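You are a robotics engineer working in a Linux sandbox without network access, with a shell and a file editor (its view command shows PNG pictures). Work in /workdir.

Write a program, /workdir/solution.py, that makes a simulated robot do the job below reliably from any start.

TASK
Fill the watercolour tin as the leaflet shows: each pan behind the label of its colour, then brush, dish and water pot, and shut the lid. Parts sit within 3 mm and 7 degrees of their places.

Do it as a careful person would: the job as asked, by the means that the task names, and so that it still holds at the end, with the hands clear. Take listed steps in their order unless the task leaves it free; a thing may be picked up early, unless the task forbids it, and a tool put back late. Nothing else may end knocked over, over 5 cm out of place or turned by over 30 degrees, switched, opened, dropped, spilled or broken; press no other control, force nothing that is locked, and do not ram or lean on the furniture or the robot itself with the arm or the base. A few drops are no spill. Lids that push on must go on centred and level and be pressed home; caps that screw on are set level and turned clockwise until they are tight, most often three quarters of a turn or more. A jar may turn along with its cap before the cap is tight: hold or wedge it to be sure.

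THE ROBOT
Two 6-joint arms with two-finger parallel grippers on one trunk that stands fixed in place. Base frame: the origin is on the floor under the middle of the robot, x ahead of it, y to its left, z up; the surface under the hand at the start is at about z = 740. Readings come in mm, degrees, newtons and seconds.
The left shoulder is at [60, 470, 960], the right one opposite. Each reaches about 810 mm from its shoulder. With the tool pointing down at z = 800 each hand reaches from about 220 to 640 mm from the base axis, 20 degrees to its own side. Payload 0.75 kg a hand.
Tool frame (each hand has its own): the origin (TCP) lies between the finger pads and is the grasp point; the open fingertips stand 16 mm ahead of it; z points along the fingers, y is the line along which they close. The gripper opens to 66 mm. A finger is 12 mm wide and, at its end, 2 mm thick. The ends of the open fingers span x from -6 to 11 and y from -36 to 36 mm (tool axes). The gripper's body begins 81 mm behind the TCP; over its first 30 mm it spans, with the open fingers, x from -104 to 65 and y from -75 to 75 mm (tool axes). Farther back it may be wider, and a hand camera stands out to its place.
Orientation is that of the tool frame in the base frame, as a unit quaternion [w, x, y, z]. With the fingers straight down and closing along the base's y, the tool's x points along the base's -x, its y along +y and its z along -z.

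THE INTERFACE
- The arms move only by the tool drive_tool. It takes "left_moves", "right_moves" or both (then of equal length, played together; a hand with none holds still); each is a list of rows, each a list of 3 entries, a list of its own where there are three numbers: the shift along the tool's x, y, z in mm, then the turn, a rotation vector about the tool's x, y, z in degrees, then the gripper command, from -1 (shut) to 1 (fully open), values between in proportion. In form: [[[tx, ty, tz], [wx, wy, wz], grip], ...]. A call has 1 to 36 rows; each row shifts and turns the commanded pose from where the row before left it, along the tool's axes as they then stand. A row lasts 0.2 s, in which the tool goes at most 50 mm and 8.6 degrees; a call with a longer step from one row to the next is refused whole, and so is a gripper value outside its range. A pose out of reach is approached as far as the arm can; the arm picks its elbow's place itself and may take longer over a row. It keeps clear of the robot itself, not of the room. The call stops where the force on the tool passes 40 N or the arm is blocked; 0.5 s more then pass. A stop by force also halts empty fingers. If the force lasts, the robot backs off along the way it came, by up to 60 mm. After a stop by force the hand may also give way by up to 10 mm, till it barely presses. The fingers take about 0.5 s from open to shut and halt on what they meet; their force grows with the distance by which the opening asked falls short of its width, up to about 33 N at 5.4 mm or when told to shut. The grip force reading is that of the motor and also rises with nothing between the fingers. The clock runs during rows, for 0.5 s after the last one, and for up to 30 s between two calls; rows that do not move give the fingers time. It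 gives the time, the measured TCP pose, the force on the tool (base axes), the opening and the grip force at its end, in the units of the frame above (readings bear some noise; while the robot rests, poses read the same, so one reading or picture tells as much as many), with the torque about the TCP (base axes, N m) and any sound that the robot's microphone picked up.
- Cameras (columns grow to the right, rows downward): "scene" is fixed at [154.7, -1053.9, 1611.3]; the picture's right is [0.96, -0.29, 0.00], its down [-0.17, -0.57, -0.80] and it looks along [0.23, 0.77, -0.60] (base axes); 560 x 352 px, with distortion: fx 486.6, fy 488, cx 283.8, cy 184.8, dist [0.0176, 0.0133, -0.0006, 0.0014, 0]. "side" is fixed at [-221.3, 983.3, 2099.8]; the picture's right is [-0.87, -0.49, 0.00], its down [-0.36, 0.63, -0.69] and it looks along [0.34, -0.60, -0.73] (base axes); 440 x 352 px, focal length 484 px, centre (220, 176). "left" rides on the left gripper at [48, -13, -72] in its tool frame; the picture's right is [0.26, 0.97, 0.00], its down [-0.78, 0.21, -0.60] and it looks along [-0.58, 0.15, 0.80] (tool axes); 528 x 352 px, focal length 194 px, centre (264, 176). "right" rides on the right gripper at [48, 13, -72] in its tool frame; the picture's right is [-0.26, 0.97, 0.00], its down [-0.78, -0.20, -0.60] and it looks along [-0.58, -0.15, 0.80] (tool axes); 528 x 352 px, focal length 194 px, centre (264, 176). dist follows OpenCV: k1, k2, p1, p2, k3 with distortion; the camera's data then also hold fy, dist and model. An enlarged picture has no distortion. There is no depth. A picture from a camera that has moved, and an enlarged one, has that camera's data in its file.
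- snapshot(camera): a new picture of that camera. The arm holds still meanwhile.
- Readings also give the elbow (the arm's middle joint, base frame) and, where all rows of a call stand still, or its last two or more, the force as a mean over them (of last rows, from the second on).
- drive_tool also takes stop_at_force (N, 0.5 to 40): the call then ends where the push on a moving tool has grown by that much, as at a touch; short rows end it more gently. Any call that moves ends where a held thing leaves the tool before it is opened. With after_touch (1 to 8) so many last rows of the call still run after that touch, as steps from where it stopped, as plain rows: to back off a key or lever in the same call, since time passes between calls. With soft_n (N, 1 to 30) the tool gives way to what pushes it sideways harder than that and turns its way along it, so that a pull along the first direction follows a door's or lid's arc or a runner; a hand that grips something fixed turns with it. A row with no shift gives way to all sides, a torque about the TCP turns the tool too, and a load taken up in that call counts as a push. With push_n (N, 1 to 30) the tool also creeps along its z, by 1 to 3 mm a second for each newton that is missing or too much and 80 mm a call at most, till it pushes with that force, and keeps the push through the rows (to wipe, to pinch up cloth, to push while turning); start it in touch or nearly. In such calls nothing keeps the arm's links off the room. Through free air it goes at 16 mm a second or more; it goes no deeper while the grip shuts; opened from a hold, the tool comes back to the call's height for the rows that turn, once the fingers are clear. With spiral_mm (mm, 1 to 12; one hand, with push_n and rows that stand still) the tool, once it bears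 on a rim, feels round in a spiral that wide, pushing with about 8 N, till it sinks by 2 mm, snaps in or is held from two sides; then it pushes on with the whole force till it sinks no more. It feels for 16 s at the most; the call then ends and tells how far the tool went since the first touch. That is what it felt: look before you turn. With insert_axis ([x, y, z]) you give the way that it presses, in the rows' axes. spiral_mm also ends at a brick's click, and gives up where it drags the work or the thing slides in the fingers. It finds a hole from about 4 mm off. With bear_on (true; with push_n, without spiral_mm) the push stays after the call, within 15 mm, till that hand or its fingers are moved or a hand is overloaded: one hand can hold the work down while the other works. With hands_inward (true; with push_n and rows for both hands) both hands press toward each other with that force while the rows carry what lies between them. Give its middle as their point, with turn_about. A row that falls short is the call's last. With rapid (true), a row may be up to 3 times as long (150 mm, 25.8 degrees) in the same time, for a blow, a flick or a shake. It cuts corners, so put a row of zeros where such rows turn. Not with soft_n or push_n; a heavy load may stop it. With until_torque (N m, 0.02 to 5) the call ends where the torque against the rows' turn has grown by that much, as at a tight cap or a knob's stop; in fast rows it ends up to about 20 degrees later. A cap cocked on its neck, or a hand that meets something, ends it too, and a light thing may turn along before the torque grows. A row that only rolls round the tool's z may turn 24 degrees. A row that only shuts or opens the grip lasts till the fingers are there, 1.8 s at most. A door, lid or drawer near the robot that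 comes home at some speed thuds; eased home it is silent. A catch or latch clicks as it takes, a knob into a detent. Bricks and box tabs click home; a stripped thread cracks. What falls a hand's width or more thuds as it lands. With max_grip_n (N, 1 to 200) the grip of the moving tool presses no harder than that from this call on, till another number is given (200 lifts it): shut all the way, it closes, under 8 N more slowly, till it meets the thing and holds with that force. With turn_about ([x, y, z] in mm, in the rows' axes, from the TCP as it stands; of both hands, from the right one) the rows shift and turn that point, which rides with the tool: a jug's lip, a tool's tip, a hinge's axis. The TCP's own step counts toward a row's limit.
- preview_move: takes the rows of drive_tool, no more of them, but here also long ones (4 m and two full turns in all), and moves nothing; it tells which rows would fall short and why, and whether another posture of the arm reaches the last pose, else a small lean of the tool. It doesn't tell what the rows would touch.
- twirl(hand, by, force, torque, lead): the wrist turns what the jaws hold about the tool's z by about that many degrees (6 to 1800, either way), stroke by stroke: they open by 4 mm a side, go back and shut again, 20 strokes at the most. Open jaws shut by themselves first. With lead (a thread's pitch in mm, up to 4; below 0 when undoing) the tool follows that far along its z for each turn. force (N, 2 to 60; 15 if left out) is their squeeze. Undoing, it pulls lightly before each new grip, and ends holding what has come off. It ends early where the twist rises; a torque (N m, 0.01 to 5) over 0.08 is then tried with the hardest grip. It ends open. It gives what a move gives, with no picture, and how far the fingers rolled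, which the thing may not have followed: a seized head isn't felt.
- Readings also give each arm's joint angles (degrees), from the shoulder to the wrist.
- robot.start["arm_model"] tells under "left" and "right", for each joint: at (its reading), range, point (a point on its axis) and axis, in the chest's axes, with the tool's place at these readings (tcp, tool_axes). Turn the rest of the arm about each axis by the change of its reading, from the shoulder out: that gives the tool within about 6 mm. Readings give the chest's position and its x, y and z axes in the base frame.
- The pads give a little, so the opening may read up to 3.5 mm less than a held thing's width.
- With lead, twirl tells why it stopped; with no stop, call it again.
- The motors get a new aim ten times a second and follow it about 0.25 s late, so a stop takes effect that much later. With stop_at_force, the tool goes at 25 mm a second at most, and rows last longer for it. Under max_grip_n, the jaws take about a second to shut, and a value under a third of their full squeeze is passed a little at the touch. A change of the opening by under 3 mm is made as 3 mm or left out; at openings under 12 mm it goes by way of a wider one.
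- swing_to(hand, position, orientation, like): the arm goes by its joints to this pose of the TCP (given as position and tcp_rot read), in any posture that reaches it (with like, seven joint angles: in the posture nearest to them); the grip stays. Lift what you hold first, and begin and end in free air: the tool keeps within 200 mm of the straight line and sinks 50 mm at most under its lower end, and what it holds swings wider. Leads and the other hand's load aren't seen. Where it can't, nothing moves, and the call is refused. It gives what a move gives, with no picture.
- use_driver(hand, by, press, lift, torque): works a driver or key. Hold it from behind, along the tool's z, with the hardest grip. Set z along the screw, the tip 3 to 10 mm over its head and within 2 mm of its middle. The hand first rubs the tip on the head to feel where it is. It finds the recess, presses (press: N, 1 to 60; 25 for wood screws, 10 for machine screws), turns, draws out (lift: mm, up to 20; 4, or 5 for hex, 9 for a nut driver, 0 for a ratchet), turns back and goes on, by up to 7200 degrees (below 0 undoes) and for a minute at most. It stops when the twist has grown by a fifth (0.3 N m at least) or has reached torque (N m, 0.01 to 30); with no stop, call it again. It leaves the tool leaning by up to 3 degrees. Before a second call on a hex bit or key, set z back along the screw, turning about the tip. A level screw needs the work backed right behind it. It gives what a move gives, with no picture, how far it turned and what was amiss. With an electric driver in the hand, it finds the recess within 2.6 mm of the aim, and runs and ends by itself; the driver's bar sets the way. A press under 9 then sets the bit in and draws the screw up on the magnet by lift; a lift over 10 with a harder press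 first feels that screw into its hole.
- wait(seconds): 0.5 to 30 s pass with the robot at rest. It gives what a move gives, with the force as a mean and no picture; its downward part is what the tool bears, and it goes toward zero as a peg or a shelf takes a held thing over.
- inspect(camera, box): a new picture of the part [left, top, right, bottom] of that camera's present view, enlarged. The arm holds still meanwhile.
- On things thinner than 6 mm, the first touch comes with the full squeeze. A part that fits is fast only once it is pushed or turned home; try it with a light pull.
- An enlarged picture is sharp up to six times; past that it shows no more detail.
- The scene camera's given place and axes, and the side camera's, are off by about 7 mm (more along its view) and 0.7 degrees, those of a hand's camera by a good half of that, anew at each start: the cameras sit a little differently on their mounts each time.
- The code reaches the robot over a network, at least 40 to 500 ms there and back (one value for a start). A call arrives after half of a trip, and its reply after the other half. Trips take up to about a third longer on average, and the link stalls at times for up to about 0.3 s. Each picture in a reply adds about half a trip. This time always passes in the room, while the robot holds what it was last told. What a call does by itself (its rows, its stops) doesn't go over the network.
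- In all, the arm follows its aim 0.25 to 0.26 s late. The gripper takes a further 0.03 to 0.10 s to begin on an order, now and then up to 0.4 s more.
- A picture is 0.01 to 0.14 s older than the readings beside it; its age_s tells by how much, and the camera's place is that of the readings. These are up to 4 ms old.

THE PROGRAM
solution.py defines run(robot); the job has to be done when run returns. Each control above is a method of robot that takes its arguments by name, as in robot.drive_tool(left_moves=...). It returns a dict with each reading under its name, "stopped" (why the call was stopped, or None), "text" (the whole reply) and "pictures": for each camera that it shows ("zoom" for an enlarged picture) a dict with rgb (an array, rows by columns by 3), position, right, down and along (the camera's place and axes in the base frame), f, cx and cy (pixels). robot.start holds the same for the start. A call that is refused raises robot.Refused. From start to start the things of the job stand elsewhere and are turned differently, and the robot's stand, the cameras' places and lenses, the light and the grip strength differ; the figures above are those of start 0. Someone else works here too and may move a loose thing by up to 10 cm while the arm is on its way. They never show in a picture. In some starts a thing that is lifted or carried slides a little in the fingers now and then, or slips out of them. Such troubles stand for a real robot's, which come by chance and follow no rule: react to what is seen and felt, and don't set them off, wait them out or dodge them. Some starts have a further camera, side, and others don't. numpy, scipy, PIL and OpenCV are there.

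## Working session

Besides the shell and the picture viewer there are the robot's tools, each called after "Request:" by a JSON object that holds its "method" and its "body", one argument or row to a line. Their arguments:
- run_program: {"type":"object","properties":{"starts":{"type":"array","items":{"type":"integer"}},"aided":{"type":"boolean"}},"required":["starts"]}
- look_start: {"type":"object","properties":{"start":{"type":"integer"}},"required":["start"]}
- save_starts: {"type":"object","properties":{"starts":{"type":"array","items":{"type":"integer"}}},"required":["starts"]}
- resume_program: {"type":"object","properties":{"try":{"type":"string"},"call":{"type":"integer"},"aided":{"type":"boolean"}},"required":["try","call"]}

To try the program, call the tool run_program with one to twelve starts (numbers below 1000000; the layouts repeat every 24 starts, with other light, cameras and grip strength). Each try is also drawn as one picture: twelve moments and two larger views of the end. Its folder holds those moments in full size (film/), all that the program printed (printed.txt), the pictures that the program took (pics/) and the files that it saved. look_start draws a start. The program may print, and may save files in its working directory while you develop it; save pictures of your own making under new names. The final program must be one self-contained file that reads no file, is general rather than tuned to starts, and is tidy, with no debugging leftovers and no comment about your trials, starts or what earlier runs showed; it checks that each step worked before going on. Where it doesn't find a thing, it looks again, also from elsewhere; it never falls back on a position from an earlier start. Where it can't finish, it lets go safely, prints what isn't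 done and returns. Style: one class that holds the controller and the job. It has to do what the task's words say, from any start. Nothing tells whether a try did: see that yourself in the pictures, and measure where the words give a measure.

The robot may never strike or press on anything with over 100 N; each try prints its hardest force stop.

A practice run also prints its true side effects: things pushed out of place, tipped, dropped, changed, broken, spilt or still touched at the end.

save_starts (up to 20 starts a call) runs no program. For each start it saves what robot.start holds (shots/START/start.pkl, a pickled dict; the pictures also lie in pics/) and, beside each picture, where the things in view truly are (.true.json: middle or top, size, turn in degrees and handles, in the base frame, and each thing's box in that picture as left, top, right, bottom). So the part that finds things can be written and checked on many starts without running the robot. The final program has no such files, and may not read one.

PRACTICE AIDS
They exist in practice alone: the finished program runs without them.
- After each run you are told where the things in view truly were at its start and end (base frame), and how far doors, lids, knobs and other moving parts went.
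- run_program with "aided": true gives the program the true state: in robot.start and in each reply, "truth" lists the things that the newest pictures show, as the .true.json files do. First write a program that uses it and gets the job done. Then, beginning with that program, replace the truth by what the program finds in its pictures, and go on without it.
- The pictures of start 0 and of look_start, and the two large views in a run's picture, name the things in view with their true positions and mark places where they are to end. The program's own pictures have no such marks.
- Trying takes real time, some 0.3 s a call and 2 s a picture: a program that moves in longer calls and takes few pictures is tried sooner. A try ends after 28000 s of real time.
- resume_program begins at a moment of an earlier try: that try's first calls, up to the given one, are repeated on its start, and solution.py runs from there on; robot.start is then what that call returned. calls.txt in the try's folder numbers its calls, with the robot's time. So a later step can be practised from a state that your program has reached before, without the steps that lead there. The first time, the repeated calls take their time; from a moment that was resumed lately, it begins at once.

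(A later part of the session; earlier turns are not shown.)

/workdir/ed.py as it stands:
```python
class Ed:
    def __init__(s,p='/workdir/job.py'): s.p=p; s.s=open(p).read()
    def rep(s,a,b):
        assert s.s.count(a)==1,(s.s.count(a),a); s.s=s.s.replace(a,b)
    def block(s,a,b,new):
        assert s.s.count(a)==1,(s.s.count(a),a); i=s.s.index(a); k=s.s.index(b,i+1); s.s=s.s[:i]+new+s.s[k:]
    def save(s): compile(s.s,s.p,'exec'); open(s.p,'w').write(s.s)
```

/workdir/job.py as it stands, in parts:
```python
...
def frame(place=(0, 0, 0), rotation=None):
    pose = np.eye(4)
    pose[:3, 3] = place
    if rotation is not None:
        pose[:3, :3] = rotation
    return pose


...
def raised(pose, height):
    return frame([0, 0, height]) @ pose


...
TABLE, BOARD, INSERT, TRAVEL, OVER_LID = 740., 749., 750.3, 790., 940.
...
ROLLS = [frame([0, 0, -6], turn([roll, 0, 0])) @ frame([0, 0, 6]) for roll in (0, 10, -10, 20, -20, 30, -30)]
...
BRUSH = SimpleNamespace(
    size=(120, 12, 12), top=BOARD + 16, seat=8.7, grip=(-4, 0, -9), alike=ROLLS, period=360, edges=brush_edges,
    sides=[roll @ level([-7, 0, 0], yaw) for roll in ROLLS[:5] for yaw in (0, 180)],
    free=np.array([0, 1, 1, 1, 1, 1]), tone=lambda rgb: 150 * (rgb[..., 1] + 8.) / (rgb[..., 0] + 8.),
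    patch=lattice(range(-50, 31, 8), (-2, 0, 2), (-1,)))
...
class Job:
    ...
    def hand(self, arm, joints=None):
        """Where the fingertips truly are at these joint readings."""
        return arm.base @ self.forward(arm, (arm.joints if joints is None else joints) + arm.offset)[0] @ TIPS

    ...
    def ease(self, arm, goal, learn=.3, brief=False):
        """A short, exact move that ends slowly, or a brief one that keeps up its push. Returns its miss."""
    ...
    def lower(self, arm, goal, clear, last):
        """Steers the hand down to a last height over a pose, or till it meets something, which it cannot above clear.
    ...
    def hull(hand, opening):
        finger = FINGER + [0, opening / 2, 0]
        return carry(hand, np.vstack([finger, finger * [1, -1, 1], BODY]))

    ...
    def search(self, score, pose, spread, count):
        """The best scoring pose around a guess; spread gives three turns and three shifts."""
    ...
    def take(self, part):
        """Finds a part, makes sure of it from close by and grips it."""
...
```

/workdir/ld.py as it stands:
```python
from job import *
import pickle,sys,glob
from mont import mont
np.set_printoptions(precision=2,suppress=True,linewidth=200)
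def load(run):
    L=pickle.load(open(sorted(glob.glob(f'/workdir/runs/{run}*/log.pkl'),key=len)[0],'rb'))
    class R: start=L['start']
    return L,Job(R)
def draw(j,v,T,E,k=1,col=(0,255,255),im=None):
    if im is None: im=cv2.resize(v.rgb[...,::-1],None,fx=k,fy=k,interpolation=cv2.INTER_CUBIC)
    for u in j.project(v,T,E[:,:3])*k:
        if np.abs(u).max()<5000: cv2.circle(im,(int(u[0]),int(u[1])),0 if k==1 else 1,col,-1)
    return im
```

```bash
cd /workdir && for s in 58 49 6 55; do echo == $s; grep -E "HOME|TROUBLE|lower|LETGO|SLIDE|plan|ease slide" runs/039_start$s/trace.txt | cut -c1-200; done; awk '/INSTALL brush/{f=1} f' runs/039_start58/trace.txt | grep -E "part |tin "| cut -c1-130 | head -30
```

```text
== 58
[40 v17 86s]  plan 0 200 None False 0.3s
[40 v17 86s]  plan 18 43.5 ('right', 0, 0) False 0.4s
[47 v19 106s]   lower -1.0 last 0 
[58 v22 123s]   LETGO calls 3 rose 31.8 at [  32.6 -189.4   -7.3] tilt 0
[59 v23 123s]  plan 0 32.3 ('left', 20, 180) True 0.2s
[70 v27 145s]   lower -1.2 last 0 
[86 v32 161s]   lower 4.3 last 5.0 (1.0 0.2 -0.5|2) (0.9 0.0 0.9|2) (-0.7 0.0 -1.9|2) (0.3 0.2 1.5|1) (-0.0 0.3 0.8|5)
[91 v32 169s]   LETGO calls 5 rose 34.5 at [-0.1 -1.   4.1] tilt 22
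[93 v33 173s]  HOME brush [-0.2 -0.3  0.9] [-0.   0.3  0.3] TRUE [550.0, 59.0, 753.0] tilt 90 off [0.4 0.6] dyaw 0.0 tin [503.0, -5.0] -85.0
[93 v33 173s] SLIDE
[93 v33 173s]  plan 0 42.9 ('left', 22, 176) True 0.1s
[93 v33 173s]  plan 16 42.9 ('left', 22, 176) True 0.1s
[102 v35 187s]   lower 1.4 last 0 (0.3 -0.8 1.7|3) (1.3 -1.1 3.0|10) (1.1 -1.3 4.4|10)
[104 v35 191s]   ease slide z754.9 [-0.4  0.8  0.1] [-8.1, 6.4, -0.7] 
[107 v35 196s]   LETGO calls 3 rose 34.2 at [3.6 0.2 0.5] tilt 22
[109 v36 200s]  NOT HOME brush [ 3.7 -0.2  1.1] [-0.   0.2  0.1] TRUE [551.0, 55.0, 753.0] tilt 90 off [4.4 0.3] dyaw 0.0 tin [504.0, -5.0] -85.0
[111 v37 202s]  NOT HOME brush [ 3.7 -0.1  1.1] [-0.  0.  0.] TRUE [551.0, 55.0, 753.0] tilt 90 off [4.4 0.3] dyaw 0.0 tin [504.0, -5.0] -85.0
[113 v38 205s]  NOT HOME brush [ 3.8 -0.2  1.1] [-0.   0.2  0.1] TRUE [551.0, 55.0, 753.0] tilt 90 off [4.4 0.3] dyaw 0.0 tin [504.0, -5.0] -85.0
[115 v39 208s]  NOT HOME brush [ 3.7 -0.1  1.1] [-0.   0.1  0.1] TRUE [551.0, 55.0, 753.0] tilt 90 off [4.4 0.3] dyaw 0.0 tin [504.0, -5.0] -85.0
[115 v39 208s] SLIDE
[115 v39 208s]  plan 0 42.2 ('left', 22, 176) True 0.1s
[115 v39 208s]  plan 16 42.2 ('left', 22, 176) True 0.1s
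[124 v41 221s]   lower 1.7 last 0 (0.8 -0.5 1.4|8) (0.3 -0.1 3.2|4) (0.6 -0.3 4.9|6)
[126 v41 225s]   ease slide z755.0 [-0.3 -1.6 -0.5] [4.0, -2.8, -0.2] 
[129 v41 229s]   LETGO calls 3 rose 32.0 at [0.6 0.4 0.1] tilt 23
[131 v42 233s]  NOT HOME brush [ 1.9 -0.3  1.2] [-0.   0.2  0.1] TRUE [551.0, 57.0, 753.0] tilt 90 off [2.4 0.4] dyaw 0.0 tin [504.0, -5.0] -85.0
[133 v43 236s]  NOT HOME brush [ 1.9 -0.2  1.1] [-0.  -0.  -0.1] TRUE [551.0, 57.0, 753.0] tilt 90 off [2.4 0.4] dyaw 0.0 tin [504.0, -5.0] -85.0
[135 v44 239s]  NOT HOME brush [ 2.  -0.3  1.1] [-0.   0.3  0.1] TRUE [551.0, 57.0, 753.0] tilt 90 off [2.4 0.4] dyaw 0.0 tin [504.0, -5.0] -85.0
[137 v45 242s]  NOT HOME brush [ 1.9 -0.2  1.1] [-0.   0.  -0.1] TRUE [551.0, 57.0, 753.0] tilt 90 off [2.4 0.4] dyaw 0.0 tin [504.0, -5.0] -85.0
[137 v45 242s] SLIDE
[137 v45 242s]  plan 0 44.9 ('left', 22, 176) True 0.0s
[137 v45 242s]  plan 16 44.2 ('left', 22, 176) True 0.1s
[147 v47 257s]   lower 1.4 last 0 (0.2 -0.1 1.2|4) (1.9 -0.8 2.5|11) (1.7 -0.9 3.8|10) (1.7 -0.9 5.2|9)
[149 v47 261s]   ease slide z756.8 [ 0.7 -0.7 -0.1] [4.4, -3.7, -0.3] 
[152 v47 266s]   LETGO calls 3 rose 34.8 at [1.8 3.4 1.7] tilt 23
[154 v48 269s]  NOT HOME brush [1.8 0.2 1.3] [0.  0.5 0.2] TRUE [554.0, 56.0, 753.0] tilt 90 off [2.6 0.3] dyaw 0.0 tin [506.0, -5.0] -86.0
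[156 v49 272s]  NOT HOME brush [1.9 0.2 1.4] [0.  0.5 0.1] TRUE [554.0, 56.0, 753.0] tilt 90 off [2.6 0.3] dyaw 0.0 tin [506.0, -5.0] -86.0
[158 v50 275s]  HOME brush [1.7 0.1 1.7] [0.  0.4 0.1] TRUE [554.0, 56.0, 753.0] tilt 90 off [2.6 0.3] dyaw 0.0 tin [506.0, -5.0] -86.0
== 49
[40 v17 94s]  plan 0 43.7 ('right', 20, 0) True 0.2s
[40 v17 94s]  plan 16 36.1 ('right', 0, 0) False 0.2s
[47 v19 116s]   lower -0.8 last 0 
[58 v22 134s]   LETGO calls 3 rose 36.7 at [  -1.  -168.8   -8. ] tilt 0
[59 v23 134s]  plan 0 11.0 ('left', 0, 180) True 0.1s
[66 v25 152s]   lower -1.1 last 0 
[80 v30 169s]   lower 4.9 last 4.8 (0.4 -0.8 0.4|1) (0.2 -0.9 -1.1|1) (-0.9 1.6 -3.1|3)
[83 v30 174s]   LETGO calls 3 rose 34.2 at [-2.1 -1.6  4.8] tilt 10
[85 v31 178s]  HOME brush [-0.4  0.6  0.3] [0.  0.3 0.1] TRUE [461.0, 48.0, 753.0] tilt 90 off [-1.4  0.6] dyaw 0.0 tin [413.0, -17.0] -86.0
[85 v31 178s] SLIDE
[85 v31 178s]  plan 0 23.5 ('left', 8, 180) True 0.1s
[93 v33 194s]   lower -0.1 last 0 (1.4 -0.6 1.7|-2) (-0.9 0.4 0.2|7)
[95 v33 198s]   ease slide z751.4 [ 0.5 -0.2  0.2] [2.0, -1.0, 0.5] 
[98 v33 203s]   LETGO calls 3 rose 35.3 at [5.4 0.3 1. ] tilt 8
[100 v34 207s]  NOT HOME brush [ 4.9 -0.   0.6] [-0.   0.1  0. ] TRUE [461.0, 42.0, 753.0] tilt 90 off [4.6 0.2] dyaw 0.0 tin [413.0, -17.0] -86.0
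[102 v35 210s]  NOT HOME brush [ 4.9 -0.   0.6] [ 0.  -0.1 -0.2] TRUE [461.0, 42.0, 753.0] tilt 90 off [4.6 0.2] dyaw 0.0 tin [413.0, -17.0] -86.0
[104 v36 213s]  NOT HOME brush [ 4.9 -0.   0.6] [-0.   0.2  0. ] TRUE [461.0, 42.0, 753.0] tilt 90 off [4.6 0.2] dyaw 0.0 tin [413.0, -17.0] -86.0
[106 v37 216s]  NOT HOME brush [ 4.9 -0.   0.7] [-0.   0.  -0.1] TRUE [461.0, 42.0, 753.0] tilt 90 off [4.6 0.2] dyaw 0.0 tin [413.0, -17.0] -86.0
[106 v37 216s] SLIDE
[106 v37 216s]  plan 0 20.4 ('left', 8, 180) True 0.1s
[112 v39 228s]   lower 0.6 last 0 
[114 v39 232s]   ease slide z752.7 [-0.1 -1.7 -0.1] [-5.9, 6.4, -0.7] 
[117 v39 238s]   LETGO calls 3 rose 32.7 at [1.9 0.9 0.8] tilt 8
[119 v40 242s]  HOME brush [1.7 0.4 0.7] [0.  0.3 0. ] TRUE [462.0, 45.0, 753.0] tilt 90 off [1.6 0.4] dyaw 0.0 tin [414.0, -17.0] -86.0
== 6
[40 v17 87s]  plan 0 200 None False 0.3s
[40 v17 87s]  plan 16 36.0 ('right', 0, 0) False 0.1s
[48 v19 110s]   lower -1.8 last 0 (1.1 0.2 -0.1|-0)
[59 v22 126s]   LETGO calls 3 rose 33.6 at [  89.5 -169.9   -4.7] tilt 0
[60 v23 126s]  plan 0 28.3 ('left', 8, 180) True 0.2s
[69 v25 145s]   lower -0.6 last 0 (0.9 -0.6 1.3|2) (0.7 -0.5 0.8|2)
[85 v30 163s]   lower 5.5 last 7.0 (-1.4 1.4 -1.4|1) (-0.5 -0.1 -0.3|2) (0.6 0.1 -1.1|2) (-0.4 0.9 -1.5|2) (-0.1 -0.2 -0.9|-1)
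[90 v30 171s]   LETGO calls 5 rose 32.2 at [ 0.3 -2.   6. ] tilt 22
[92 v31 175s]  HOME brush [-0.1 -0.1  0.5] [-0.   0.5  0.2] TRUE [549.0, 47.0, 753.0] tilt 90 off [-0.4  0.3] dyaw 0.0 tin [483.0, 2.0] -105.0
[92 v31 175s] SLIDE
[92 v31 175s]  plan 0 58.6 ('left', 21, 177) True 0.0s
[92 v31 175s]  plan 15 58.6 ('left', 21, 177) True 0.1s
[101 v33 190s]   lower 1.4 last 0 (-0.0 0.0 1.5|3) (-0.0 -0.2 3.1|6) (1.5 -1.3 4.5|8)
[103 v33 194s]   ease slide z755.9 [0.6 1.4 0.6] [4.8, -5.6, 0.1] 
[106 v33 198s]   LETGO calls 3 rose 32.6 at [3.9 1.5 1.3] tilt 22
[108 v34 202s]  NOT HOME brush [ 4.  -0.4  1. ] [-0.  -0.1 -0. ] TRUE [549.0, 42.0, 753.0] tilt 90 off [ 4.7 -0.1] dyaw 0.0 tin [484.0, 3.0] -106.0
[110 v35 205s]  NOT HOME brush [ 4.1 -0.3  0.8] [-0.  -0.3 -0.1] TRUE [549.0, 42.0, 753.0] tilt 90 off [ 4.7 -0.1] dyaw 0.0 tin [484.0, 3.0] -106.0
[112 v36 207s]  NOT HOME brush [ 4.1 -0.4  1. ] [-0.   0.1  0. ] TRUE [549.0, 42.0, 753.0] tilt 90 off [ 4.7 -0.1] dyaw 0.0 tin [484.0, 3.0] -106.0
[114 v37 210s]  NOT HOME brush [ 4.1 -0.4  0.8] [-0.  -0.4 -0.2] TRUE [549.0, 42.0, 753.0] tilt 90 off [ 4.7 -0.1] dyaw 0.0 tin [484.0, 3.0] -106.0
[114 v37 210s] SLIDE
[114 v37 210s]  plan 0 57.7 ('left', 21, 177) True 0.0s
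[114 v37 210s]  plan 16 57.7 ('left', 21, 177) True 0.0s
[124 v39 225s]   lower 1.7 last 0 (0.3 -0.9 0.5|8) (0.3 -0.9 2.1|8) (0.3 -0.9 3.9|7) (0.7 -1.2 5.6|8)
[126 v39 228s]   ease slide z756.1 [-0.2 -2.  -0.4] [10.5, -10.1, 1.4] 
[129 v39 233s]   LETGO calls 3 rose 33.1 at [2.3 1.1 0.5] tilt 22
[131 v40 237s]  HOME brush [ 1.6 -0.8  1.3] [-0.   0.2  0.1] TRUE [552.0, 44.0, 753.0] tilt 90 off [1.5 0.1] dyaw 0.0 tin [486.0, 2.0] -106.0
== 55
[40 v17 90s]  plan 0 200 None False 0.1s
[40 v17 90s]  plan 19 39.7 ('right', 10, 0) False 0.1s
[49 v19 115s]   lower -2.1 last 0 (-1.7 -0.5 -2.1|2) (-1.9 -1.1 -3.2|-2)
[60 v22 133s]   LETGO calls 3 rose 34.9 at [  61.2 -169.6   -6.1] tilt 1
[61 v23 133s]  plan 0 27.3 ('left', 15, 180) True 0.2s
[68 v25 150s]   lower -0.1 last 0 
[83 v30 167s]   lower 2.4 last 3.3 (-0.5 -0.6 0.6|3) (-0.3 -0.3 -1.5|1) (-0.4 0.2 0.4|2) (-0.4 0.6 -0.5|2)
[86 v30 172s]   LETGO calls 3 rose 33.4 at [-0.6 -1.4  2.5] tilt 18
[88 v31 176s]  HOME brush [-0.7 -0.4  0.3] [-0.  -0.6 -0.2] TRUE [536.0, 51.0, 753.0] tilt 90 off [0.3 0.2] dyaw 0.0 tin [480.0, -5.0] -94.0
[88 v31 176s] SLIDE
[88 v31 176s]  plan 0 46.9 ('left', 18, 177) True 0.1s
[88 v31 176s]  plan 19 46.9 ('left', 18, 177) True 0.1s
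[98 v33 193s]   lower 1.3 last 0 (0.8 -0.5 1.0|7) (0.4 -0.4 2.2|4) (1.4 -0.7 3.5|8) (1.6 -1.1 4.8|7)
[100 v33 197s]   ease slide z754.7 [ 0.5  1.  -0.1] [4.3, -2.6, 0.4] 
[103 v33 202s]   LETGO calls 3 rose 30.2 at [4.5 2.6 0.1] tilt 19
[105 v34 206s]  NOT HOME brush [4.3 0.4 0.7] [ 0.  -0.8 -0.3] TRUE [538.0, 46.0, 753.0] tilt 90 off [4.3 0.5] dyaw 0.0 tin [481.0, -5.0] -95.0
[107 v35 209s]  NOT HOME brush [4.3 0.4 0.7] [ 0.  -0.8 -0.4] TRUE [538.0, 46.0, 753.0] tilt 90 off [4.3 0.5] dyaw 0.0 tin [481.0, -5.0] -95.0
[109 v36 212s]  NOT HOME brush [4.3 0.4 0.7] [ 0.  -0.9 -0.3] TRUE [538.0, 46.0, 753.0] tilt 90 off [4.3 0.5] dyaw 0.0 tin [481.0, -5.0] -95.0
[111 v37 215s]  NOT HOME brush [4.3 0.4 0.7] [ 0.  -1.  -0.5] TRUE [538.0, 46.0, 753.0] tilt 90 off [4.3 0.5] dyaw 0.0 tin [481.0, -5.0] -95.0
[111 v37 215s] SLIDE
[111 v37 215s]  plan 0 45.7 ('left', 18, 177) True 0.0s
[111 v37 215s]  plan 19 45.7 ('left', 18, 177) True 0.1s
[120 v39 230s]   lower 1.8 last 0 (1.0 -0.2 1.5|5) (1.0 -0.2 3.1|5) (1.5 -1.1 4.9|5)
[122 v39 234s]   ease slide z755.4 [ 0.  -0.9 -0.6] [4.5, -3.3, -0.6] 
[125 v39 238s]   LETGO calls 3 rose 33.7 at [ 1.4  3.3 -0. ] tilt 20
[127 v40 242s]  HOME brush [ 0.8 -0.6  0.7] [-0.  -0.9 -0.3] TRUE [541.0, 49.0, 753.0] tilt 90 off [ 0.4 -0.8] dyaw 1.0 tin [484.0, -5.0] -96.0
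[43 v18 99s]   part confirm 144 1.0 0.29 [-0.6  1.5 -0.7] [ 0.  -0.   0.3] z764.3
[45 v19 102s]   part confirm 143 0.99 0.28 [-0. -0.  0.] [-0.  0.  0.] z764.3
[50 v20 109s]   part see_hold 83 0.79 0.21 [0.1 0.  0. ] [-0.  0.  0.] z792.1
[50 v20 109s]   part see_hold 83 0.8 0.21 [0.1 0.  0. ] [-0. -0.  0.] z792.1
[50 v20 109s]   part see_hold 97 0.92 0.21 [0.2 0.1 1.3] [-0.   0.8  0.1] z793.3
[50 v20 109s]   part see_hold 96 0.9 0.22 [0.2 0.1 1.3] [-0.   0.8  0.1] z793.3
[52 v21 113s]   part see_hold 87 0.83 0.19 [0. 0. 0.] [-0.  0.  0.] z799.8
[53 v22 113s]   tin see_both OK 257 0.97 0.29 [-1.8  2.9  1.1] [ 0.1 -0.3 -0.1] z751.5 tilt0.2
[59 v23 123s]   part confirm 144 1.0 0.35 [-0.1  2.3  0.8] [ 0.  -0.  -0.1] z752.8
[62 v24 132s]   part confirm 115 0.95 0.26 [-2.8 -1.8  1. ] [-0.   0.   0.1] z753.8
[62 v24 132s]   part confirm 116 0.97 0.26 [-1.3 -1.7  0.4] [-0.  0. -0.] z752.4
[62 v24 132s]   part confirm 116 0.95 0.26 [-2.  -1.9  1.8] [-0.   1.9  0.3] z754.5
[64 v25 135s]   part confirm 124 0.86 0.3 [-0.3  0.1 -0.3] [ 0.   0.  -0.1] z753.5
[64 v25 135s]   part confirm 132 0.92 0.3 [ 4.7  0.5 -1.4] [ 0.   0.1 -0. ] z750.6
[64 v25 135s]   part confirm 137 0.95 0.3 [ 4.4  0.3 -1.7] [0.  1.9 0.2] z752.1
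[66 v26 138s]   part confirm 117 0.94 0.27 [-0.4 -0.1  0. ] [-0.   0.1 -0.2] z750.6
[66 v26 138s]   part confirm 123 0.99 0.27 [-3.7 -0.4  0.5] [-0.   0.  -0.1] z752.5
[68 v27 141s]   part confirm 124 0.86 0.3 [-0.1 -0.   0. ] [-0.   0.   0.1] z752.5
[68 v27 141s]   part confirm 124 0.86 0.3 [ 3.3  0.3 -1.4] [0.  0.1 0.1] z750.6
[68 v27 141s]   part confirm 134 0.93 0.29 [ 3.6  0.1 -0.9] [0.  1.7 0.3] z751.6
[73 v28 148s]   part see_hold 56 0.69 0.21 [0. 0. 0.] [-0. -0.  0.] z779.9
[73 v28 148s]   part see_hold 79 0.96 0.21 [1.5 0.  0.5] [-0.  0.  0.] z780.4
[75 v29 151s]   part see_hold 83 0.99 0.18 [-0. -0. -0.] [ 0. -0.  0.] z792.3
[76 v30 151s]   tin see_both OK 169 0.89 0.32 [ 1.4 -2.2 -1.1] [-0.2  0.   0. ] z750.4 tilt0.1
[79 v31 156s]   part see_hold 81 0.99 0.15 [ 0.1 -0.  -0. ] [ 0.  0. -0.] z775.2
[80 v32 156s]   tin see_both OK 138 0.9 0.28 [ 0.6 -0.5 -0.2] [-0.1  0.  -0. ] z750.2 tilt0.1
[93 v33 173s]   tin verify OK 129 0.96 0.35 [-1.6 -3.4  0.6] [ 0.  -0.3  0.7] z750.4 tilt0.2
[93 v33 173s]   part verify 144 1.0 0.34 [-0.2 -0.3  0.9] [-0.   0.3  0.3] z760.0
[93 v33 173s]  HOME brush [-0.2 -0.3  0.9] [-0.   0.3  0.3] TRUE [550.0, 59.0, 753.0] tilt 90 off [0.4 0.6] dyaw 0.0 tin [503.0, -
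[95 v34 178s]   part confirm 108 0.98 0.21 [-0.8  0.3 -0.5] [ 0.   0.  -0.1] z759.4
```

```bash
cd /workdir && cat calls.py; python3 calls.py 039_start58 83 92 left; python3 calls.py 039_start6 83 91 left;  python3 calls.py 039_start55 81 87 left
```

```text
from ld import *
def calls(run,a,b,name='left'):
    L,j=load(run); i=['left','right'].index(name); arm=j.arms[i]; A=L['arms'][i]
    for k in ('base','offset','eye','lag'): setattr(arm,k,getattr(A,k))
    for n in range(a,b):
        nm,kw,r=L['log'][n-1]
        if name+'_position' not in r: print(n,nm); continue
        j.read(arm,r); h=j.hand(arm); rows=kw.get(name+'_moves',[])
        print(n,len(rows),np.sum([x[0] for x in rows],0).round(1) if rows else nm,'tip',h[:3,3].round(1),'z',h[:3,2].round(2),'y',h[:3,1].round(2),'q',arm.joints.round(1),'F',r[name+'_contact_force'],'op',r[name+'_opening'],r['stopped'] or '')
if __name__=='__main__': calls(sys.argv[1],int(sys.argv[2]),int(sys.argv[3]),*sys.argv[4:])
83 1 [ 0.7 -0.9  2.5] tip [556.6  67.2 756.7] z [ 0.18 -0.32 -0.93] y [0.98 0.08 0.17] q [ 37.2  58.7  52.5   8.7  50.  -57.5] F [-12.1, 9.4, 2.2] op 10.6 
84 1 [-0.2 -2.1  0. ] tip [557.5  67.3 756.6] z [ 0.19 -0.32 -0.93] y [0.98 0.08 0.17] q [ 37.3  58.6  52.8   8.4  49.4 -57.4] F [5.5, -3.5, 1.4] op 10.6 
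85 1 [0.9 0.5 5.1] tip [557.2  67.5 754.3] z [ 0.19 -0.32 -0.93] y [0.98 0.08 0.17] q [ 37.3  58.8  52.8   8.4  49.3 -57.5] F [-10.2, 8.9, 4.6] op 10.6 
86 1 [ -4.2   4.1 -10.8] tip [557.3  67.3 754.2] z [ 0.19 -0.32 -0.93] y [0.98 0.08 0.17] q [ 37.3  58.9  52.7   8.4  49.4 -57.5] F [-1.6, 2.5, 0.2] op 10.6 
87 3 [0 0 0] tip [558.1  68.  754.7] z [ 0.19 -0.32 -0.93] y [0.98 0.08 0.17] q [ 37.2  58.9  52.6   8.4  49.5 -57.6] F [-1.6, 2.0, -1.4] op 20.5 
88 5 [ -4.4   3.2 -13.9] tip [554.9  70.  756.6] z [ 0.17 -0.31 -0.94] y [0.98 0.08 0.16] q [ 37.2  58.6  52.4   8.1  51.  -57.1] F [4.9, -3.0, -4.7] op 20.6 
89 3 [0 0 0] tip [553.6  70.3 756.4] z [ 0.17 -0.3  -0.94] y [0.99 0.07 0.16] q [ 37.3  58.5  52.6   8.1  51.2 -57.1] F [0.0, 0.8, -4.6] op 13.7 
90 7 [-2.8  1.9 -9.5] tip [556.9  68.2 773.5] z [ 0.19 -0.31 -0.93] y [0.98 0.08 0.17] q [ 37.3  57.   52.4   7.8  51.8 -56.5] F [11.4, -8.4, -1.7] op 13.6 
91 4 [ -3.6   2.6 -12.2] tip [556.2  67.4 788.7] z [ 0.19 -0.31 -0.93] y [0.98 0.08 0.17] q [ 37.4  55.7  52.    7.4  53.6 -56.2] F [-1.0, 1.0, -1.5] op 66.0 
83 1 [-0.3  2.  -0.4] tip [552.7  48.9 754. ] z [ 0.29 -0.23 -0.93] y [ 0.91 -0.23  0.34] q [ 42.5  59.5  51.7  -5.8  45.7 -61.1] F [-11.3, 10.8, 1.8] op 10.6 
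84 10 [-2.6  7.  -9.6] tip [553.   47.7 754.6] z [ 0.29 -0.24 -0.93] y [ 0.91 -0.23  0.34] q [ 42.5  59.5  51.8  -5.6  45.4 -61.1] F [-2.3, 2.4, -0.9] op 10.6 
85 1 [-0.1 -0.4  0.7] tip [553.   47.6 754.8] z [ 0.29 -0.24 -0.93] y [ 0.91 -0.23  0.34] q [ 42.5  59.5  51.8  -5.6  45.4 -61.1] F [-5.5, 4.8, -0.1] op 10.6 
86 3 [0 0 0] tip [553.8  48.  755.4] z [ 0.29 -0.24 -0.93] y [ 0.91 -0.23  0.35] q [ 42.5  59.4  51.8  -5.8  45.3 -60.9] F [3.4, -2.3, -1.3] op 20.4 
87 5 [ -1.5   6.2 -13.8] tip [549.7  50.7 755.2] z [ 0.27 -0.22 -0.94] y [ 0.92 -0.23  0.32] q [ 42.5  59.3  51.8  -5.8  46.9 -60.7] F [13.9, -11.6, -3.9] op 20.6 
88 3 [0 0 0] tip [549.4  50.7 755.2] z [ 0.28 -0.22 -0.93] y [ 0.92 -0.23  0.33] q [ 42.6  59.1  52.1  -5.9  46.6 -60.8] F [3.8, -3.5, -6.6] op 13.7 
89 8 [-0.9  3.9 -9.2] tip [550.9  48.7 772.6] z [ 0.28 -0.23 -0.93] y [ 0.91 -0.23  0.33] q [ 42.6  57.7  51.7  -5.9  48.  -60.7] F [4.8, -3.9, -0.8] op 13.6 
90 4 [ -1.2   5.2 -11.9] tip [551.4  48.2 787. ] z [ 0.28 -0.23 -0.93] y [ 0.91 -0.23  0.33] q [ 42.6  56.4  51.2  -5.7  49.6 -61. ] F [5.0, -4.3, -1.9] op 65.7 
81 2 [ 3.2 -4.8  6.4] tip [538.7  61.6 757. ] z [ 0.15 -0.26 -0.95] y [ 0.98 -0.07  0.17] q [ 38.6  58.9  50.9   7.8  54.1 -60.4] F [2.9, -3.2, 2.5] op 10.5 
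82 1 [-2.1  2.9 -0.3] tip [538.8  62.  753.8] z [ 0.15 -0.27 -0.95] y [ 0.98 -0.07  0.17] q [ 38.5  59.3  50.7   8.1  54.1 -60.6] F [-12.1, 10.7, 2.0] op 10.5 
83 1 [-3.1  2.1 -8.7] tip [538.8  62.1 754. ] z [ 0.15 -0.26 -0.95] y [ 0.98 -0.07  0.17] q [ 38.5  59.4  50.4   8.   54.4 -60.6] F [8.9, -6.7, -0.8] op 10.5 
84 3 [0 0 0] tip [539.8  62.3 754.6] z [ 0.15 -0.27 -0.95] y [ 0.98 -0.07  0.17] q [ 38.4  59.3  50.6   8.1  54.1 -60.7] F [-1.8, 1.5, 0.7] op 20.6 
85 5 [ -3.8   2.7 -14.6] tip [537.4  63.7 763.3] z [ 0.14 -0.26 -0.96] y [ 0.98 -0.07  0.16] q [ 38.4  58.3  50.5   8.2  55.8 -60.8] F [-1.7, 0.9, -1.6] op 20.6 
86 5 [ -5.7   3.9 -22. ] tip [538.9  63.3 787.4] z [ 0.14 -0.26 -0.96] y [ 0.98 -0.07  0.16] q [ 38.4  56.4  49.6   7.6  58.5 -59.7] F [6.1, -5.7, -0.5] op 66.0 
```

```bash
cd /workdir && python3 - <<'E'
import glob,re,numpy as np,collections
D=collections.defaultdict(list)
for f in glob.glob('runs/038_*/trace.txt'):
    name=None
    for l in open(f):
        m=re.search(r'INSTALL (\w+)',l)
        if m: name=m[1]; last=None
        m=re.search(r'lower (\S+) last (\S+)',l)
        if m:
            k=(name if name in('brush','dish','pot') else 'pan',m[2]=='0')
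            if m[2]=='0': D[k].append(float(m[1]))
            else: last=(k,float(m[1])); D[k].append([float(m[1]),-1])
        m=re.search(r'LETGO.*tilt (\d+)',l)
        if m and last: D[last[0]][-1][1]=int(m[1]); last=None
for k,v in D.items():
    print(k, np.round(np.percentile(v,[0,10,50,90,100]),1) if k[1] else ' '.join(f'{a}/{b}' for a,b in sorted(v,key=lambda x:x[1])))
E
```

```text
('pan', True) [-4.8 -1.7 -0.2  0.6  0.8]
('pan', False) 0.9/0 1.7/0 1.0/0 0.6/0 0.1/0 2.3/0 2.7/0 -0.0/0 4.5/0 0.8/0 1.4/0 3.4/0 0.4/0 1.5/0 1.2/0 1.8/0 0.6/0 1.4/0 -0.2/0 1.4/0 1.0/0 1.4/0 0.7/0 0.9/0 0.7/0 0.4/0 0.6/0 1.5/0 0.0/0 2.2/0 1.2/0 1.1/0 0.8/0 2.2/0 -0.1/0 0.5/0 -0.0/0 -0.0/0 -0.5/0 -0.6/0 -0.4/1 3.7/1 -0.0/1 0.6/1 0.2/1 0.5/1 0.9/1 2.1/1 -0.2/1 0.8/1 0.8/1 0.0/1 4.0/3 3.3/7 1.7/8 -0.2/8 1.0/8 1.8/8 0.8/8 1.7/8 2.1/8 0.3/8 0.3/8 2.3/14 0.1/15 0.5/15 0.8/15 2.0/15 2.0/15 2.8/15 1.0/15 0.2/20 1.9/20 -0.1/20 0.0/20 0.2/21 0.1/25 1.4/25 0.6/25 1.7/40
('brush', True) [-2.3 -1.6  0.   0.7  0.7]
('brush', False) 5.0/1 6.6/10 4.6/10 5.4/10 3.3/10 3.1/16 3.8/18 3.3/27
('dish', True) [-2.7 -2.2 -0.1  0.7  0.8]
('dish', False) 2.7/1 0.9/7 0.6/8 1.0/25 1.6/29 1.4/30 2.5/30 2.9/40
('pot', True) [-0.1 -0.   0.5  0.7  0.7]
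('pot', False) -0.9/0 0.3/0 0.5/0 -0.1/8 0.8/8 -1.1/8 -0.9/15 -0.3/20
```

```bash
cd /workdir && python3 - <<'E'
from ed import Ed
e=Ed()
e.rep("    (0, 0, -5, 5), (0, 2, -5, 5), (7, 5","    (-1.6, 0, -5, 5), (-1.6, 2, -5, 5), (7, 5")
e.rep("grip=(-4, 0, -9), alike=ROLLS, period=360, edges=brush_edges,","grip=(-4, 0, -8), alike=ROLLS, period=360, edges=brush_edges,")
e.rep('''            stop = max(-self.hull(inv(self.tin) @ goal(0), arm.opening)[:, 2].min(), 0)
            last = stop + 2 if part.kind is BRUSH else -3.5
            if self.lower(arm, goal(0, shift), depth + 1, last) < max(min(stop + 2.5, 5), last + 3):
''','''            stop = max(-self.hull(inv(self.tin) @ goal(0), arm.opening + 8)[:, 2].min(), 0)
            last = stop + 1.2 if part.kind is BRUSH else -3.5
            if self.lower(arm, goal(0, shift), depth + 1, last) < max(min(stop + 2, 5), last + 3):
''')
e.rep("floor = INSERT if part.pose","floor = INSERT + .5 if part.pose")
e.rep('''        shift = (part.slot - part.rest)[0, 3]
        arm = self.take(part)
        self.ease(arm, frame(shift * self.tin[:3, 0]) @ self.hand(arm), 0)
''','''        shift = (part.slot - part.rest)[0, 3] - .5
        arm = self.take(part)
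        goal = raised(frame(shift * self.tin[:3, 0]) @ self.hand(arm), 1.5)
        for _ in range(3):
            if norm(self.ease(arm, goal)[:2]) < 1:
                break
''')
e.rep("if part.seated or yaw != 90:","if part.seated or brush or yaw != 90:")
e.save()
E
awk 'length>120' job.py
```

```text
(no output)
```

Request:
{"method": "run_program", "body": {
  "starts": [58,16,6,53],
  "aided": true
}}

```text
start 58: the program ran to its end; ended at 227 s after 119 calls; force stops 0; side effects: none; picture: runs/040_start58/film.png
truly, at the start (base frame, mm): watercolour tin middle [507.0, -8.0, 747.0], turned -86.0 degrees; teal refill pan middle [383.0, 297.0, 756.0], turned -89.0 degrees; red refill pan middle [384.0, 213.0, 756.0], turned -89.0 degrees; white refill pan middle [445.0, 298.0, 756.0], turned -89.0 degrees; yellow refill pan middle [436.0, 214.0, 756.0], turned -58.0 degrees; brown refill pan middle [507.0, 299.0, 756.0], turned -89.0 degrees; pink refill pan middle [508.0, 215.0, 756.0], turned -89.0 degrees; blue refill pan middle [569.0, 300.0, 756.0], turned -89.0 degrees; orange refill pan middle [570.0, 216.0, 756.0], turned -89.0 degrees; green refill pan middle [375.0, -213.0, 756.0], turned -93.0 degrees; purple refill pan middle [370.0, -297.0, 756.0], turned -93.0 degrees; travel brush middle [559.0, -261.0, 760.0], turned -2.0 degrees; small blue dish middle [456.0, -201.0, 756.0], turned -135.0 degrees; little water pot middle [458.0, -303.0, 758.0], turned -93.0 degrees; pan board middle [476.0, 257.0, 744.0], turned -89.0 degrees; brush board middle [466.0, -261.0, 749.0], turned -93.0 degrees
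truly, at the end (base frame, mm): watercolour tin middle [503.0, -3.0, 747.0], turned -87.0 degrees; teal refill pan middle [383.0, 297.0, 756.0], turned -89.0 degrees; red refill pan middle [384.0, 213.0, 756.0], turned -89.0 degrees; white refill pan middle [445.0, 298.0, 756.0], turned -89.0 degrees; yellow refill pan middle [436.0, 214.0, 756.0], turned -58.0 degrees; brown refill pan middle [507.0, 299.0, 756.0], turned -89.0 degrees; pink refill pan middle [508.0, 215.0, 756.0], turned -89.0 degrees; blue refill pan middle [569.0, 300.0, 756.0], turned -89.0 degrees; orange refill pan middle [570.0, 216.0, 756.0], turned -89.0 degrees; green refill pan middle [375.0, -213.0, 756.0], turned -93.0 degrees; purple refill pan middle [370.0, -297.0, 756.0], turned -93.0 degrees; travel brush middle [552.0, 59.0, 753.0], turned -177.0 degrees; small blue dish middle [456.0, -201.0, 756.0], turned -135.0 degrees; little water pot middle [458.0, -303.0, 758.0], turned -93.0 degrees; watercolour tin lid middle [649.0, 5.0, 802.0], turned to 135.0 degrees (shut 0.0, open 135.0); pan board middle [476.0, 257.0, 744.0], turned -89.0 degrees
truly, parts that move: watercolour tin lid turns from 0 (shut) to 135 (open) degrees: 135 at the start, 135 to 135 on the way, 135 at the end
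real 145s cpu 37s

start 16: the program ran to its end; ended at 261 s after 119 calls; force stops 0; side effects: none; picture: runs/040_start16/film.png
truly, at the start (base frame, mm): watercolour tin middle [489.0, 6.0, 747.0], turned -74.0 degrees; teal refill pan middle [314.0, 312.0, 756.0], turned -81.0 degrees; red refill pan middle [313.0, 240.0, 756.0], turned -45.0 degrees; white refill pan middle [375.0, 322.0, 756.0], turned -81.0 degrees; yellow refill pan middle [388.0, 239.0, 756.0], turned -81.0 degrees; brown refill pan middle [436.0, 332.0, 756.0], turned -81.0 degrees; pink refill pan middle [449.0, 249.0, 756.0], turned -81.0 degrees; blue refill pan middle [511.0, 357.0, 756.0], turned 136.0 degrees; orange refill pan middle [524.0, 249.0, 756.0], turned 81.0 degrees; green refill pan middle [373.0, -219.0, 756.0], turned -91.0 degrees; purple refill pan middle [369.0, -290.0, 756.0], turned 121.0 degrees; travel brush middle [558.0, -260.0, 760.0], turned 0.0 degrees; small blue dish middle [461.0, -221.0, 756.0], turned -91.0 degrees; little water pot middle [459.0, -305.0, 758.0], turned -91.0 degrees; pan board middle [412.0, 285.0, 744.0], turned -81.0 degrees; brush board middle [465.0, -263.0, 749.0], turned -91.0 degrees
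truly, at the end (base frame, mm): watercolour tin middle [490.0, 7.0, 747.0], turned -75.0 degrees; teal refill pan middle [314.0, 312.0, 756.0], turned -81.0 degrees; red refill pan middle [313.0, 240.0, 756.0], turned -45.0 degrees; white refill pan middle [375.0, 322.0, 756.0], turned -81.0 degrees; yellow refill pan middle [388.0, 239.0, 756.0], turned -81.0 degrees; brown refill pan middle [436.0, 332.0, 756.0], turned -81.0 degrees; pink refill pan middle [449.0, 249.0, 756.0], turned -81.0 degrees; blue refill pan middle [511.0, 357.0, 756.0], turned 136.0 degrees; orange refill pan middle [524.0, 249.0, 756.0], turned 81.0 degrees; green refill pan middle [374.0, -218.0, 756.0], turned -91.0 degrees; purple refill pan middle [371.0, -290.0, 756.0], turned 121.0 degrees; travel brush middle [525.0, 78.0, 753.0], turned 16.0 degrees; small blue dish middle [462.0, -220.0, 756.0], turned -91.0 degrees; little water pot middle [460.0, -304.0, 758.0], turned -91.0 degrees; watercolour tin lid middle [631.0, 45.0, 802.0], turned to 135.0 degrees (shut 0.0, open 135.0); pan board middle [412.0, 285.0, 744.0], turned -81.0 degrees
truly, parts that move: watercolour tin lid turns from 0 (shut) to 135 (open) degrees: 135 at the start, 135 to 135 on the way, 135 at the end
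real 155s cpu 36s

start 6: the program ran to its end; ended at 223 s after 117 calls; force stops 0; side effects: none; picture: runs/040_start6/film.png
truly, at the start (base frame, mm): watercolour tin middle [485.0, 0.0, 747.0], turned -105.0 degrees; teal refill pan middle [317.0, 314.0, 756.0], turned -90.0 degrees; red refill pan middle [318.0, 230.0, 756.0], turned -90.0 degrees; white refill pan middle [379.0, 314.0, 756.0], turned -90.0 degrees; yellow refill pan middle [380.0, 230.0, 756.0], turned -90.0 degrees; brown refill pan middle [441.0, 314.0, 756.0], turned -90.0 degrees; pink refill pan middle [442.0, 230.0, 756.0], turned -90.0 degrees; blue refill pan middle [503.0, 314.0, 756.0], turned -90.0 degrees; orange refill pan middle [500.0, 214.0, 756.0], turned 132.0 degrees; green refill pan middle [351.0, -228.0, 756.0], turned -86.0 degrees; purple refill pan middle [356.0, -312.0, 756.0], turned -86.0 degrees; travel brush middle [539.0, -254.0, 760.0], turned 5.0 degrees; small blue dish middle [457.0, -240.0, 756.0], turned 157.0 degrees; little water pot middle [444.0, -307.0, 758.0], turned -86.0 degrees; pan board middle [411.0, 272.0, 744.0], turned -90.0 degrees; brush board middle [446.0, -265.0, 749.0], turned -86.0 degrees
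truly, at the end (base frame, mm): watercolour tin middle [488.0, 0.0, 747.0], turned -106.0 degrees; teal refill pan middle [317.0, 314.0, 756.0], turned -90.0 degrees; red refill pan middle [318.0, 230.0, 756.0], turned -90.0 degrees; white refill pan middle [379.0, 314.0, 756.0], turned -90.0 degrees; yellow refill pan middle [380.0, 230.0, 756.0], turned -90.0 degrees; brown refill pan middle [441.0, 314.0, 756.0], turned -90.0 degrees; pink refill pan middle [442.0, 230.0, 756.0], turned -90.0 degrees; blue refill pan middle [503.0, 314.0, 756.0], turned -90.0 degrees; orange refill pan middle [500.0, 214.0, 756.0], turned 132.0 degrees; green refill pan middle [351.0, -228.0, 756.0], turned -86.0 degrees; purple refill pan middle [356.0, -312.0, 756.0], turned -86.0 degrees; travel brush middle [555.0, 43.0, 753.0], turned -16.0 degrees; small blue dish middle [457.0, -240.0, 756.0], turned 157.0 degrees; little water pot middle [444.0, -307.0, 758.0], turned -86.0 degrees; watercolour tin lid middle [628.0, -41.0, 802.0], turned to 135.0 degrees (shut 0.0, open 135.0); napkin middle [789.0, 105.0, 768.0], its own corners [[679.0, 57.0, 790.0], [814.0, 76.0, 740.0], [849.0, 120.0, 821.0], [737.0, 23.0, 763.0]], 25% lying open
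truly, parts that move: watercolour tin lid turns from 0 (shut) to 135 (open) degrees: 135 at the start, 135 to 135 on the way, 135 at the end
real 150s cpu 37s

start 53: the program ran to its end; ended at 195 s after 100 calls; force stops 0; side effects: none; picture: runs/040_start53/film.png
truly, at the start (base frame, mm): watercolour tin middle [496.0, -10.0, 747.0], turned -85.0 degrees; teal refill pan middle [314.0, 281.0, 756.0], turned -77.0 degrees; red refill pan middle [334.0, 199.0, 756.0], turned -77.0 degrees; white refill pan middle [365.0, 312.0, 756.0], turned 3.0 degrees; yellow refill pan middle [394.0, 214.0, 756.0], turned -77.0 degrees; brown refill pan middle [435.0, 310.0, 756.0], turned -77.0 degrees; pink refill pan middle [454.0, 228.0, 756.0], turned -77.0 degrees; blue refill pan middle [495.0, 324.0, 756.0], turned -77.0 degrees; orange refill pan middle [515.0, 243.0, 756.0], turned -77.0 degrees; green refill pan middle [354.0, -222.0, 756.0], turned -176.0 degrees; purple refill pan middle [371.0, -321.0, 756.0], turned -90.0 degrees; travel brush middle [557.0, -273.0, 760.0], turned 1.0 degrees; small blue dish middle [458.0, -237.0, 756.0], turned -90.0 degrees; little water pot middle [459.0, -321.0, 758.0], turned -90.0 degrees; brush board middle [464.0, -279.0, 749.0], turned -90.0 degrees; pan board middle [415.0, 262.0, 744.0], turned -77.0 degrees
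truly, at the end (base frame, mm): watercolour tin middle [498.0, -10.0, 747.0], turned -86.0 degrees; teal refill pan middle [314.0, 281.0, 756.0], turned -77.0 degrees; red refill pan middle [334.0, 199.0, 756.0], turned -77.0 degrees; white refill pan middle [365.0, 312.0, 756.0], turned 3.0 degrees; yellow refill pan middle [394.0, 214.0, 756.0], turned -77.0 degrees; brown refill pan middle [435.0, 310.0, 756.0], turned -77.0 degrees; pink refill pan middle [454.0, 228.0, 756.0], turned -77.0 degrees; blue refill pan middle [495.0, 324.0, 756.0], turned -77.0 degrees; orange refill pan middle [515.0, 243.0, 756.0], turned -77.0 degrees; green refill pan middle [354.0, -222.0, 756.0], turned -176.0 degrees; purple refill pan middle [370.0, -321.0, 756.0], turned -90.0 degrees; travel brush middle [546.0, 53.0, 753.0], turned 4.0 degrees; small blue dish middle [458.0, -237.0, 756.0], turned -90.0 degrees; little water pot middle [459.0, -321.0, 758.0], turned -90.0 degrees; watercolour tin lid middle [643.0, 1.0, 802.0], turned to 135.0 degrees (shut 0.0, open 135.0); pan board middle [415.0, 262.0, 744.0], turned -77.0 degrees
truly, parts that move: watercolour tin lid turns from 0 (shut) to 135 (open) degrees: 135 at the start, 135 to 135 on the way, 135 at the end
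push: it is not properly in the fingers
real 135s cpu 34s
```

```bash
cd /workdir && for s in 58 16 6 53; do echo == $s; grep -E "HOME|TROUBLE|lower|LETGO|SLIDE|ease slide" runs/040_start$s/trace.txt | cut -c1-200; done
```

```text
== 58
[47 v19 106s]   lower 0.4 last 0 
[58 v22 124s]   LETGO calls 3 rose 36.1 at [  31.5 -188.2   -7.3] tilt 0
[68 v25 144s]   lower -1.6 last 0 (0.2 0.7 -1.6|2) (-0.1 0.6 -1.2|-1)
[83 v30 161s]   lower 5.3 last 8.2 (-0.1 -0.7 -0.6|2) (-0.0 -0.6 1.5|2) (0.1 0.2 -2.0|2) (-1.2 1.6 -5.0|-1)
[88 v30 169s]   LETGO calls 5 rose 34.3 at [-1.5 -3.1  2.7] tilt 21
[90 v31 172s]  HOME brush [-0.9 -0.4  1. ] [-0.   0.3  0.2] TRUE [550.0, 61.0, 753.0] tilt 90 off [-0.4  0.5] dyaw 0.0 tin [502.0, -3.0] -86.0
[90 v31 172s] SLIDE
[96 v33 184s]   lower 0.7 last 0 
[98 v33 188s]   ease slide z758.3 [1.2 0.1 2.3] [0.9, -1.2, 0.0] 
[99 v33 191s]   ease slide z758.3 [-0.4 -0.3  0.7] [-8.5, 7.5, -0.2] 
[102 v33 195s]   LETGO calls 3 rose 34.9 at [ 3.7 -0.8  3.1] tilt 22
[104 v34 199s]  NOT HOME brush [ 4.4 -0.5  1.3] [-0.  -0.1 -0.1] TRUE [551.0, 55.0, 753.0] tilt 90 off [5.7 1.1] dyaw -1.0 tin [502.0, -3.0] -86.0
[106 v35 202s]  NOT HOME brush [ 4.5 -0.4  1.3] [-0.   0.1 -0.1] TRUE [551.0, 55.0, 753.0] tilt 90 off [5.7 1.1] dyaw -1.0 tin [502.0, -3.0] -86.0
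[106 v35 202s] SLIDE
[112 v37 214s]   lower 0.1 last 0 
[114 v37 218s]   ease slide z756.5 [ 0.6  0.4 -2. ] [2.8, -2.8, 0.2] 
[117 v37 223s]   LETGO calls 3 rose 37.4 at [-1.4  1.2  0.1] tilt 23
[119 v38 226s]  HOME brush [0.3 0.3 1. ] [0.  0.8 0.3] TRUE [552.0, 59.0, 753.0] tilt 90 off [0.7 0.4] dyaw 0.0 tin [503.0, -3.0] -87.0
== 16
[50 v19 127s]   lower -0.6 last 0 (1.1 1.1 1.4|2) (0.3 -0.5 1.7|3) (2.4 1.1 1.1|3)
[61 v22 147s]   LETGO calls 3 rose 32.3 at [  29.5 -168.4   -5.2] tilt 0
[69 v25 166s]   lower -0.2 last 0 
[84 v30 189s]   lower 4.4 last 6.5 (-1.3 0.1 -1.0|2) (0.5 -0.5 1.0|2) (-0.7 0.1 -1.2|6) (-0.2 0.5 -0.6|-1)
[87 v30 194s]   LETGO calls 3 rose 34.4 at [-0.5 -1.1  6. ] tilt 13
[89 v31 199s]  HOME brush [-0.1  0.1  1.2] [0.  1.1 0.2] TRUE [522.0, 78.0, 753.0] tilt 90 off [-0.  -0.2] dyaw 0.0 tin [489.0, 6.0] -74.0
[89 v31 199s] SLIDE
[97 v33 216s]   lower -0.4 last 0 (0.1 -0.2 1.5|-0) (0.8 0.7 1.1|6)
[99 v33 220s]   ease slide z754.3 [ 0.6 -0.5 -1.3] [5.4, -4.8, -0.6] 
[102 v33 226s]   LETGO calls 3 rose 35.5 at [6.9 0.8 1.2] tilt 14
[104 v34 230s]  NOT HOME brush [4.9 0.1 1.2] [0.  0.3 0.2] TRUE [525.0, 74.0, 753.0] tilt 90 off [4.7 1.5] dyaw 0.0 tin [489.0, 6.0] -74.0
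[106 v35 233s]  NOT HOME brush [4.9 0.2 1. ] [0.  0.4 0.3] TRUE [525.0, 74.0, 753.0] tilt 90 off [4.7 1.5] dyaw 0.0 tin [489.0, 6.0] -74.0
[106 v35 233s] SLIDE
[112 v37 247s]   lower 0.7 last 0 
[114 v37 251s]   ease slide z754.9 [ 0.2 -0.7 -1.4] [-2.2, 0.5, 0.1] 
[117 v37 256s]   LETGO calls 3 rose 35.2 at [2.5 0.8 0.3] tilt 15
[119 v38 261s]  HOME brush [0.5 0.2 1.1] [0.  0.8 0.4] TRUE [525.0, 78.0, 753.0] tilt 90 off [0.6 0.4] dyaw 1.0 tin [490.0, 7.0] -75.0
== 6
[48 v19 110s]   lower -0.2 last 0 (1.0 0.2 -0.2|2)
[59 v22 126s]   LETGO calls 3 rose 33.7 at [  90.2 -185.5   -5.1] tilt 1
[68 v25 144s]   lower 0.5 last 0 (-0.1 -0.4 0.5|2)
[82 v30 159s]   lower 5.7 last 5.5 (-1.9 2.1 -5.1|2) (-0.7 1.2 -0.3|3) (-0.4 0.7 0.2|1)
[85 v30 164s]   LETGO calls 3 rose 35.6 at [-0.6 -2.6  4.2] tilt 21
[87 v31 168s]  HOME brush [-0.7 -0.1  0.5] [-0.   0.5  0.3] TRUE [551.0, 45.0, 753.0] tilt 90 off [-0.4  0.3] dyaw 0.0 tin [485.0, 0.0] -105.0
[87 v31 168s] SLIDE
[93 v33 180s]   lower -0.0 last 0 
[95 v33 184s]   ease slide z757.6 [0.3 0.7 1.2] [-1.1, 1.6, -0.6] 
[98 v33 188s]   LETGO calls 3 rose 34.5 at [ 3.6 -0.2  3.1] tilt 22
[100 v34 192s]  NOT HOME brush [3.9 0.  1.1] [ 0.   0.5 -0.1] TRUE [552.0, 40.0, 753.0] tilt 90 off [ 3.7 -0.3] dyaw 0.0 tin [487.0, 0.0] -106.0
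[102 v35 194s]  NOT HOME brush [3.9 0.  1.1] [ 0.   0.4 -0.1] TRUE [552.0, 40.0, 753.0] tilt 90 off [ 3.7 -0.3] dyaw 0.0 tin [487.0, 0.0] -106.0
[102 v35 194s] SLIDE
[109 v37 208s]   lower 0.5 last 0 (1.1 0.5 -0.2|9)
[111 v37 212s]   ease slide z758.2 [-0.2 -1.8 -2.2] [10.3, -9.7, 0.7] 
[112 v37 214s]   ease slide z758.2 [-0.7  0.3 -1.8] [-1.2, 2.4, 0.1] 
[115 v37 219s]   LETGO calls 3 rose 33.7 at [ 0.1  1.2 -0.4] tilt 25
[117 v38 222s]  HOME brush [-0.3 -0.4  0.6] [-0.   0.2  0.2] TRUE [555.0, 43.0, 753.0] tilt 90 off [0.3 0.8] dyaw 0.0 tin [488.0, 0.0] -106.0
== 53
[47 v19 111s]   lower 0.6 last 0 
[58 v22 128s]   LETGO calls 3 rose 33.1 at [  28.7 -185.3   -6.6] tilt 0
[67 v25 146s]   lower 0.6 last 0 (0.5 -0.4 0.6|2)
[82 v30 161s]   lower 3.9 last 4.0 (-0.9 1.2 -0.4|2) (0.2 -0.1 -0.1|2) (-0.7 -0.1 0.2|3) (0.3 -0.4 0.1|2)
[85 v30 166s]   LETGO calls 3 rose 32.9 at [ 0.9 -0.2  4.9] tilt 18
[87 v31 170s]  HOME brush [0.5 0.2 1.2] [0.  0.5 0.2] TRUE [543.0, 53.0, 753.0] tilt 90 off [1.4 0.5] dyaw 0.0 tin [496.0, -10.0] -85.0
[87 v31 170s] SLIDE
[94 v33 186s]   lower -1.6 last 0 (2.5 -1.8 3.4|0)
[95 v33 187s] TROUBLE it is not properly in the fingers 0.0
[100 v34 195s]  HOME brush [0.5 0.3 0.9] [0.  0.3 0.3] TRUE [546.0, 53.0, 753.0] tilt 90 off [0.6 0.5] dyaw 0.0 tin [498.0, -10.0] -86.0
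```

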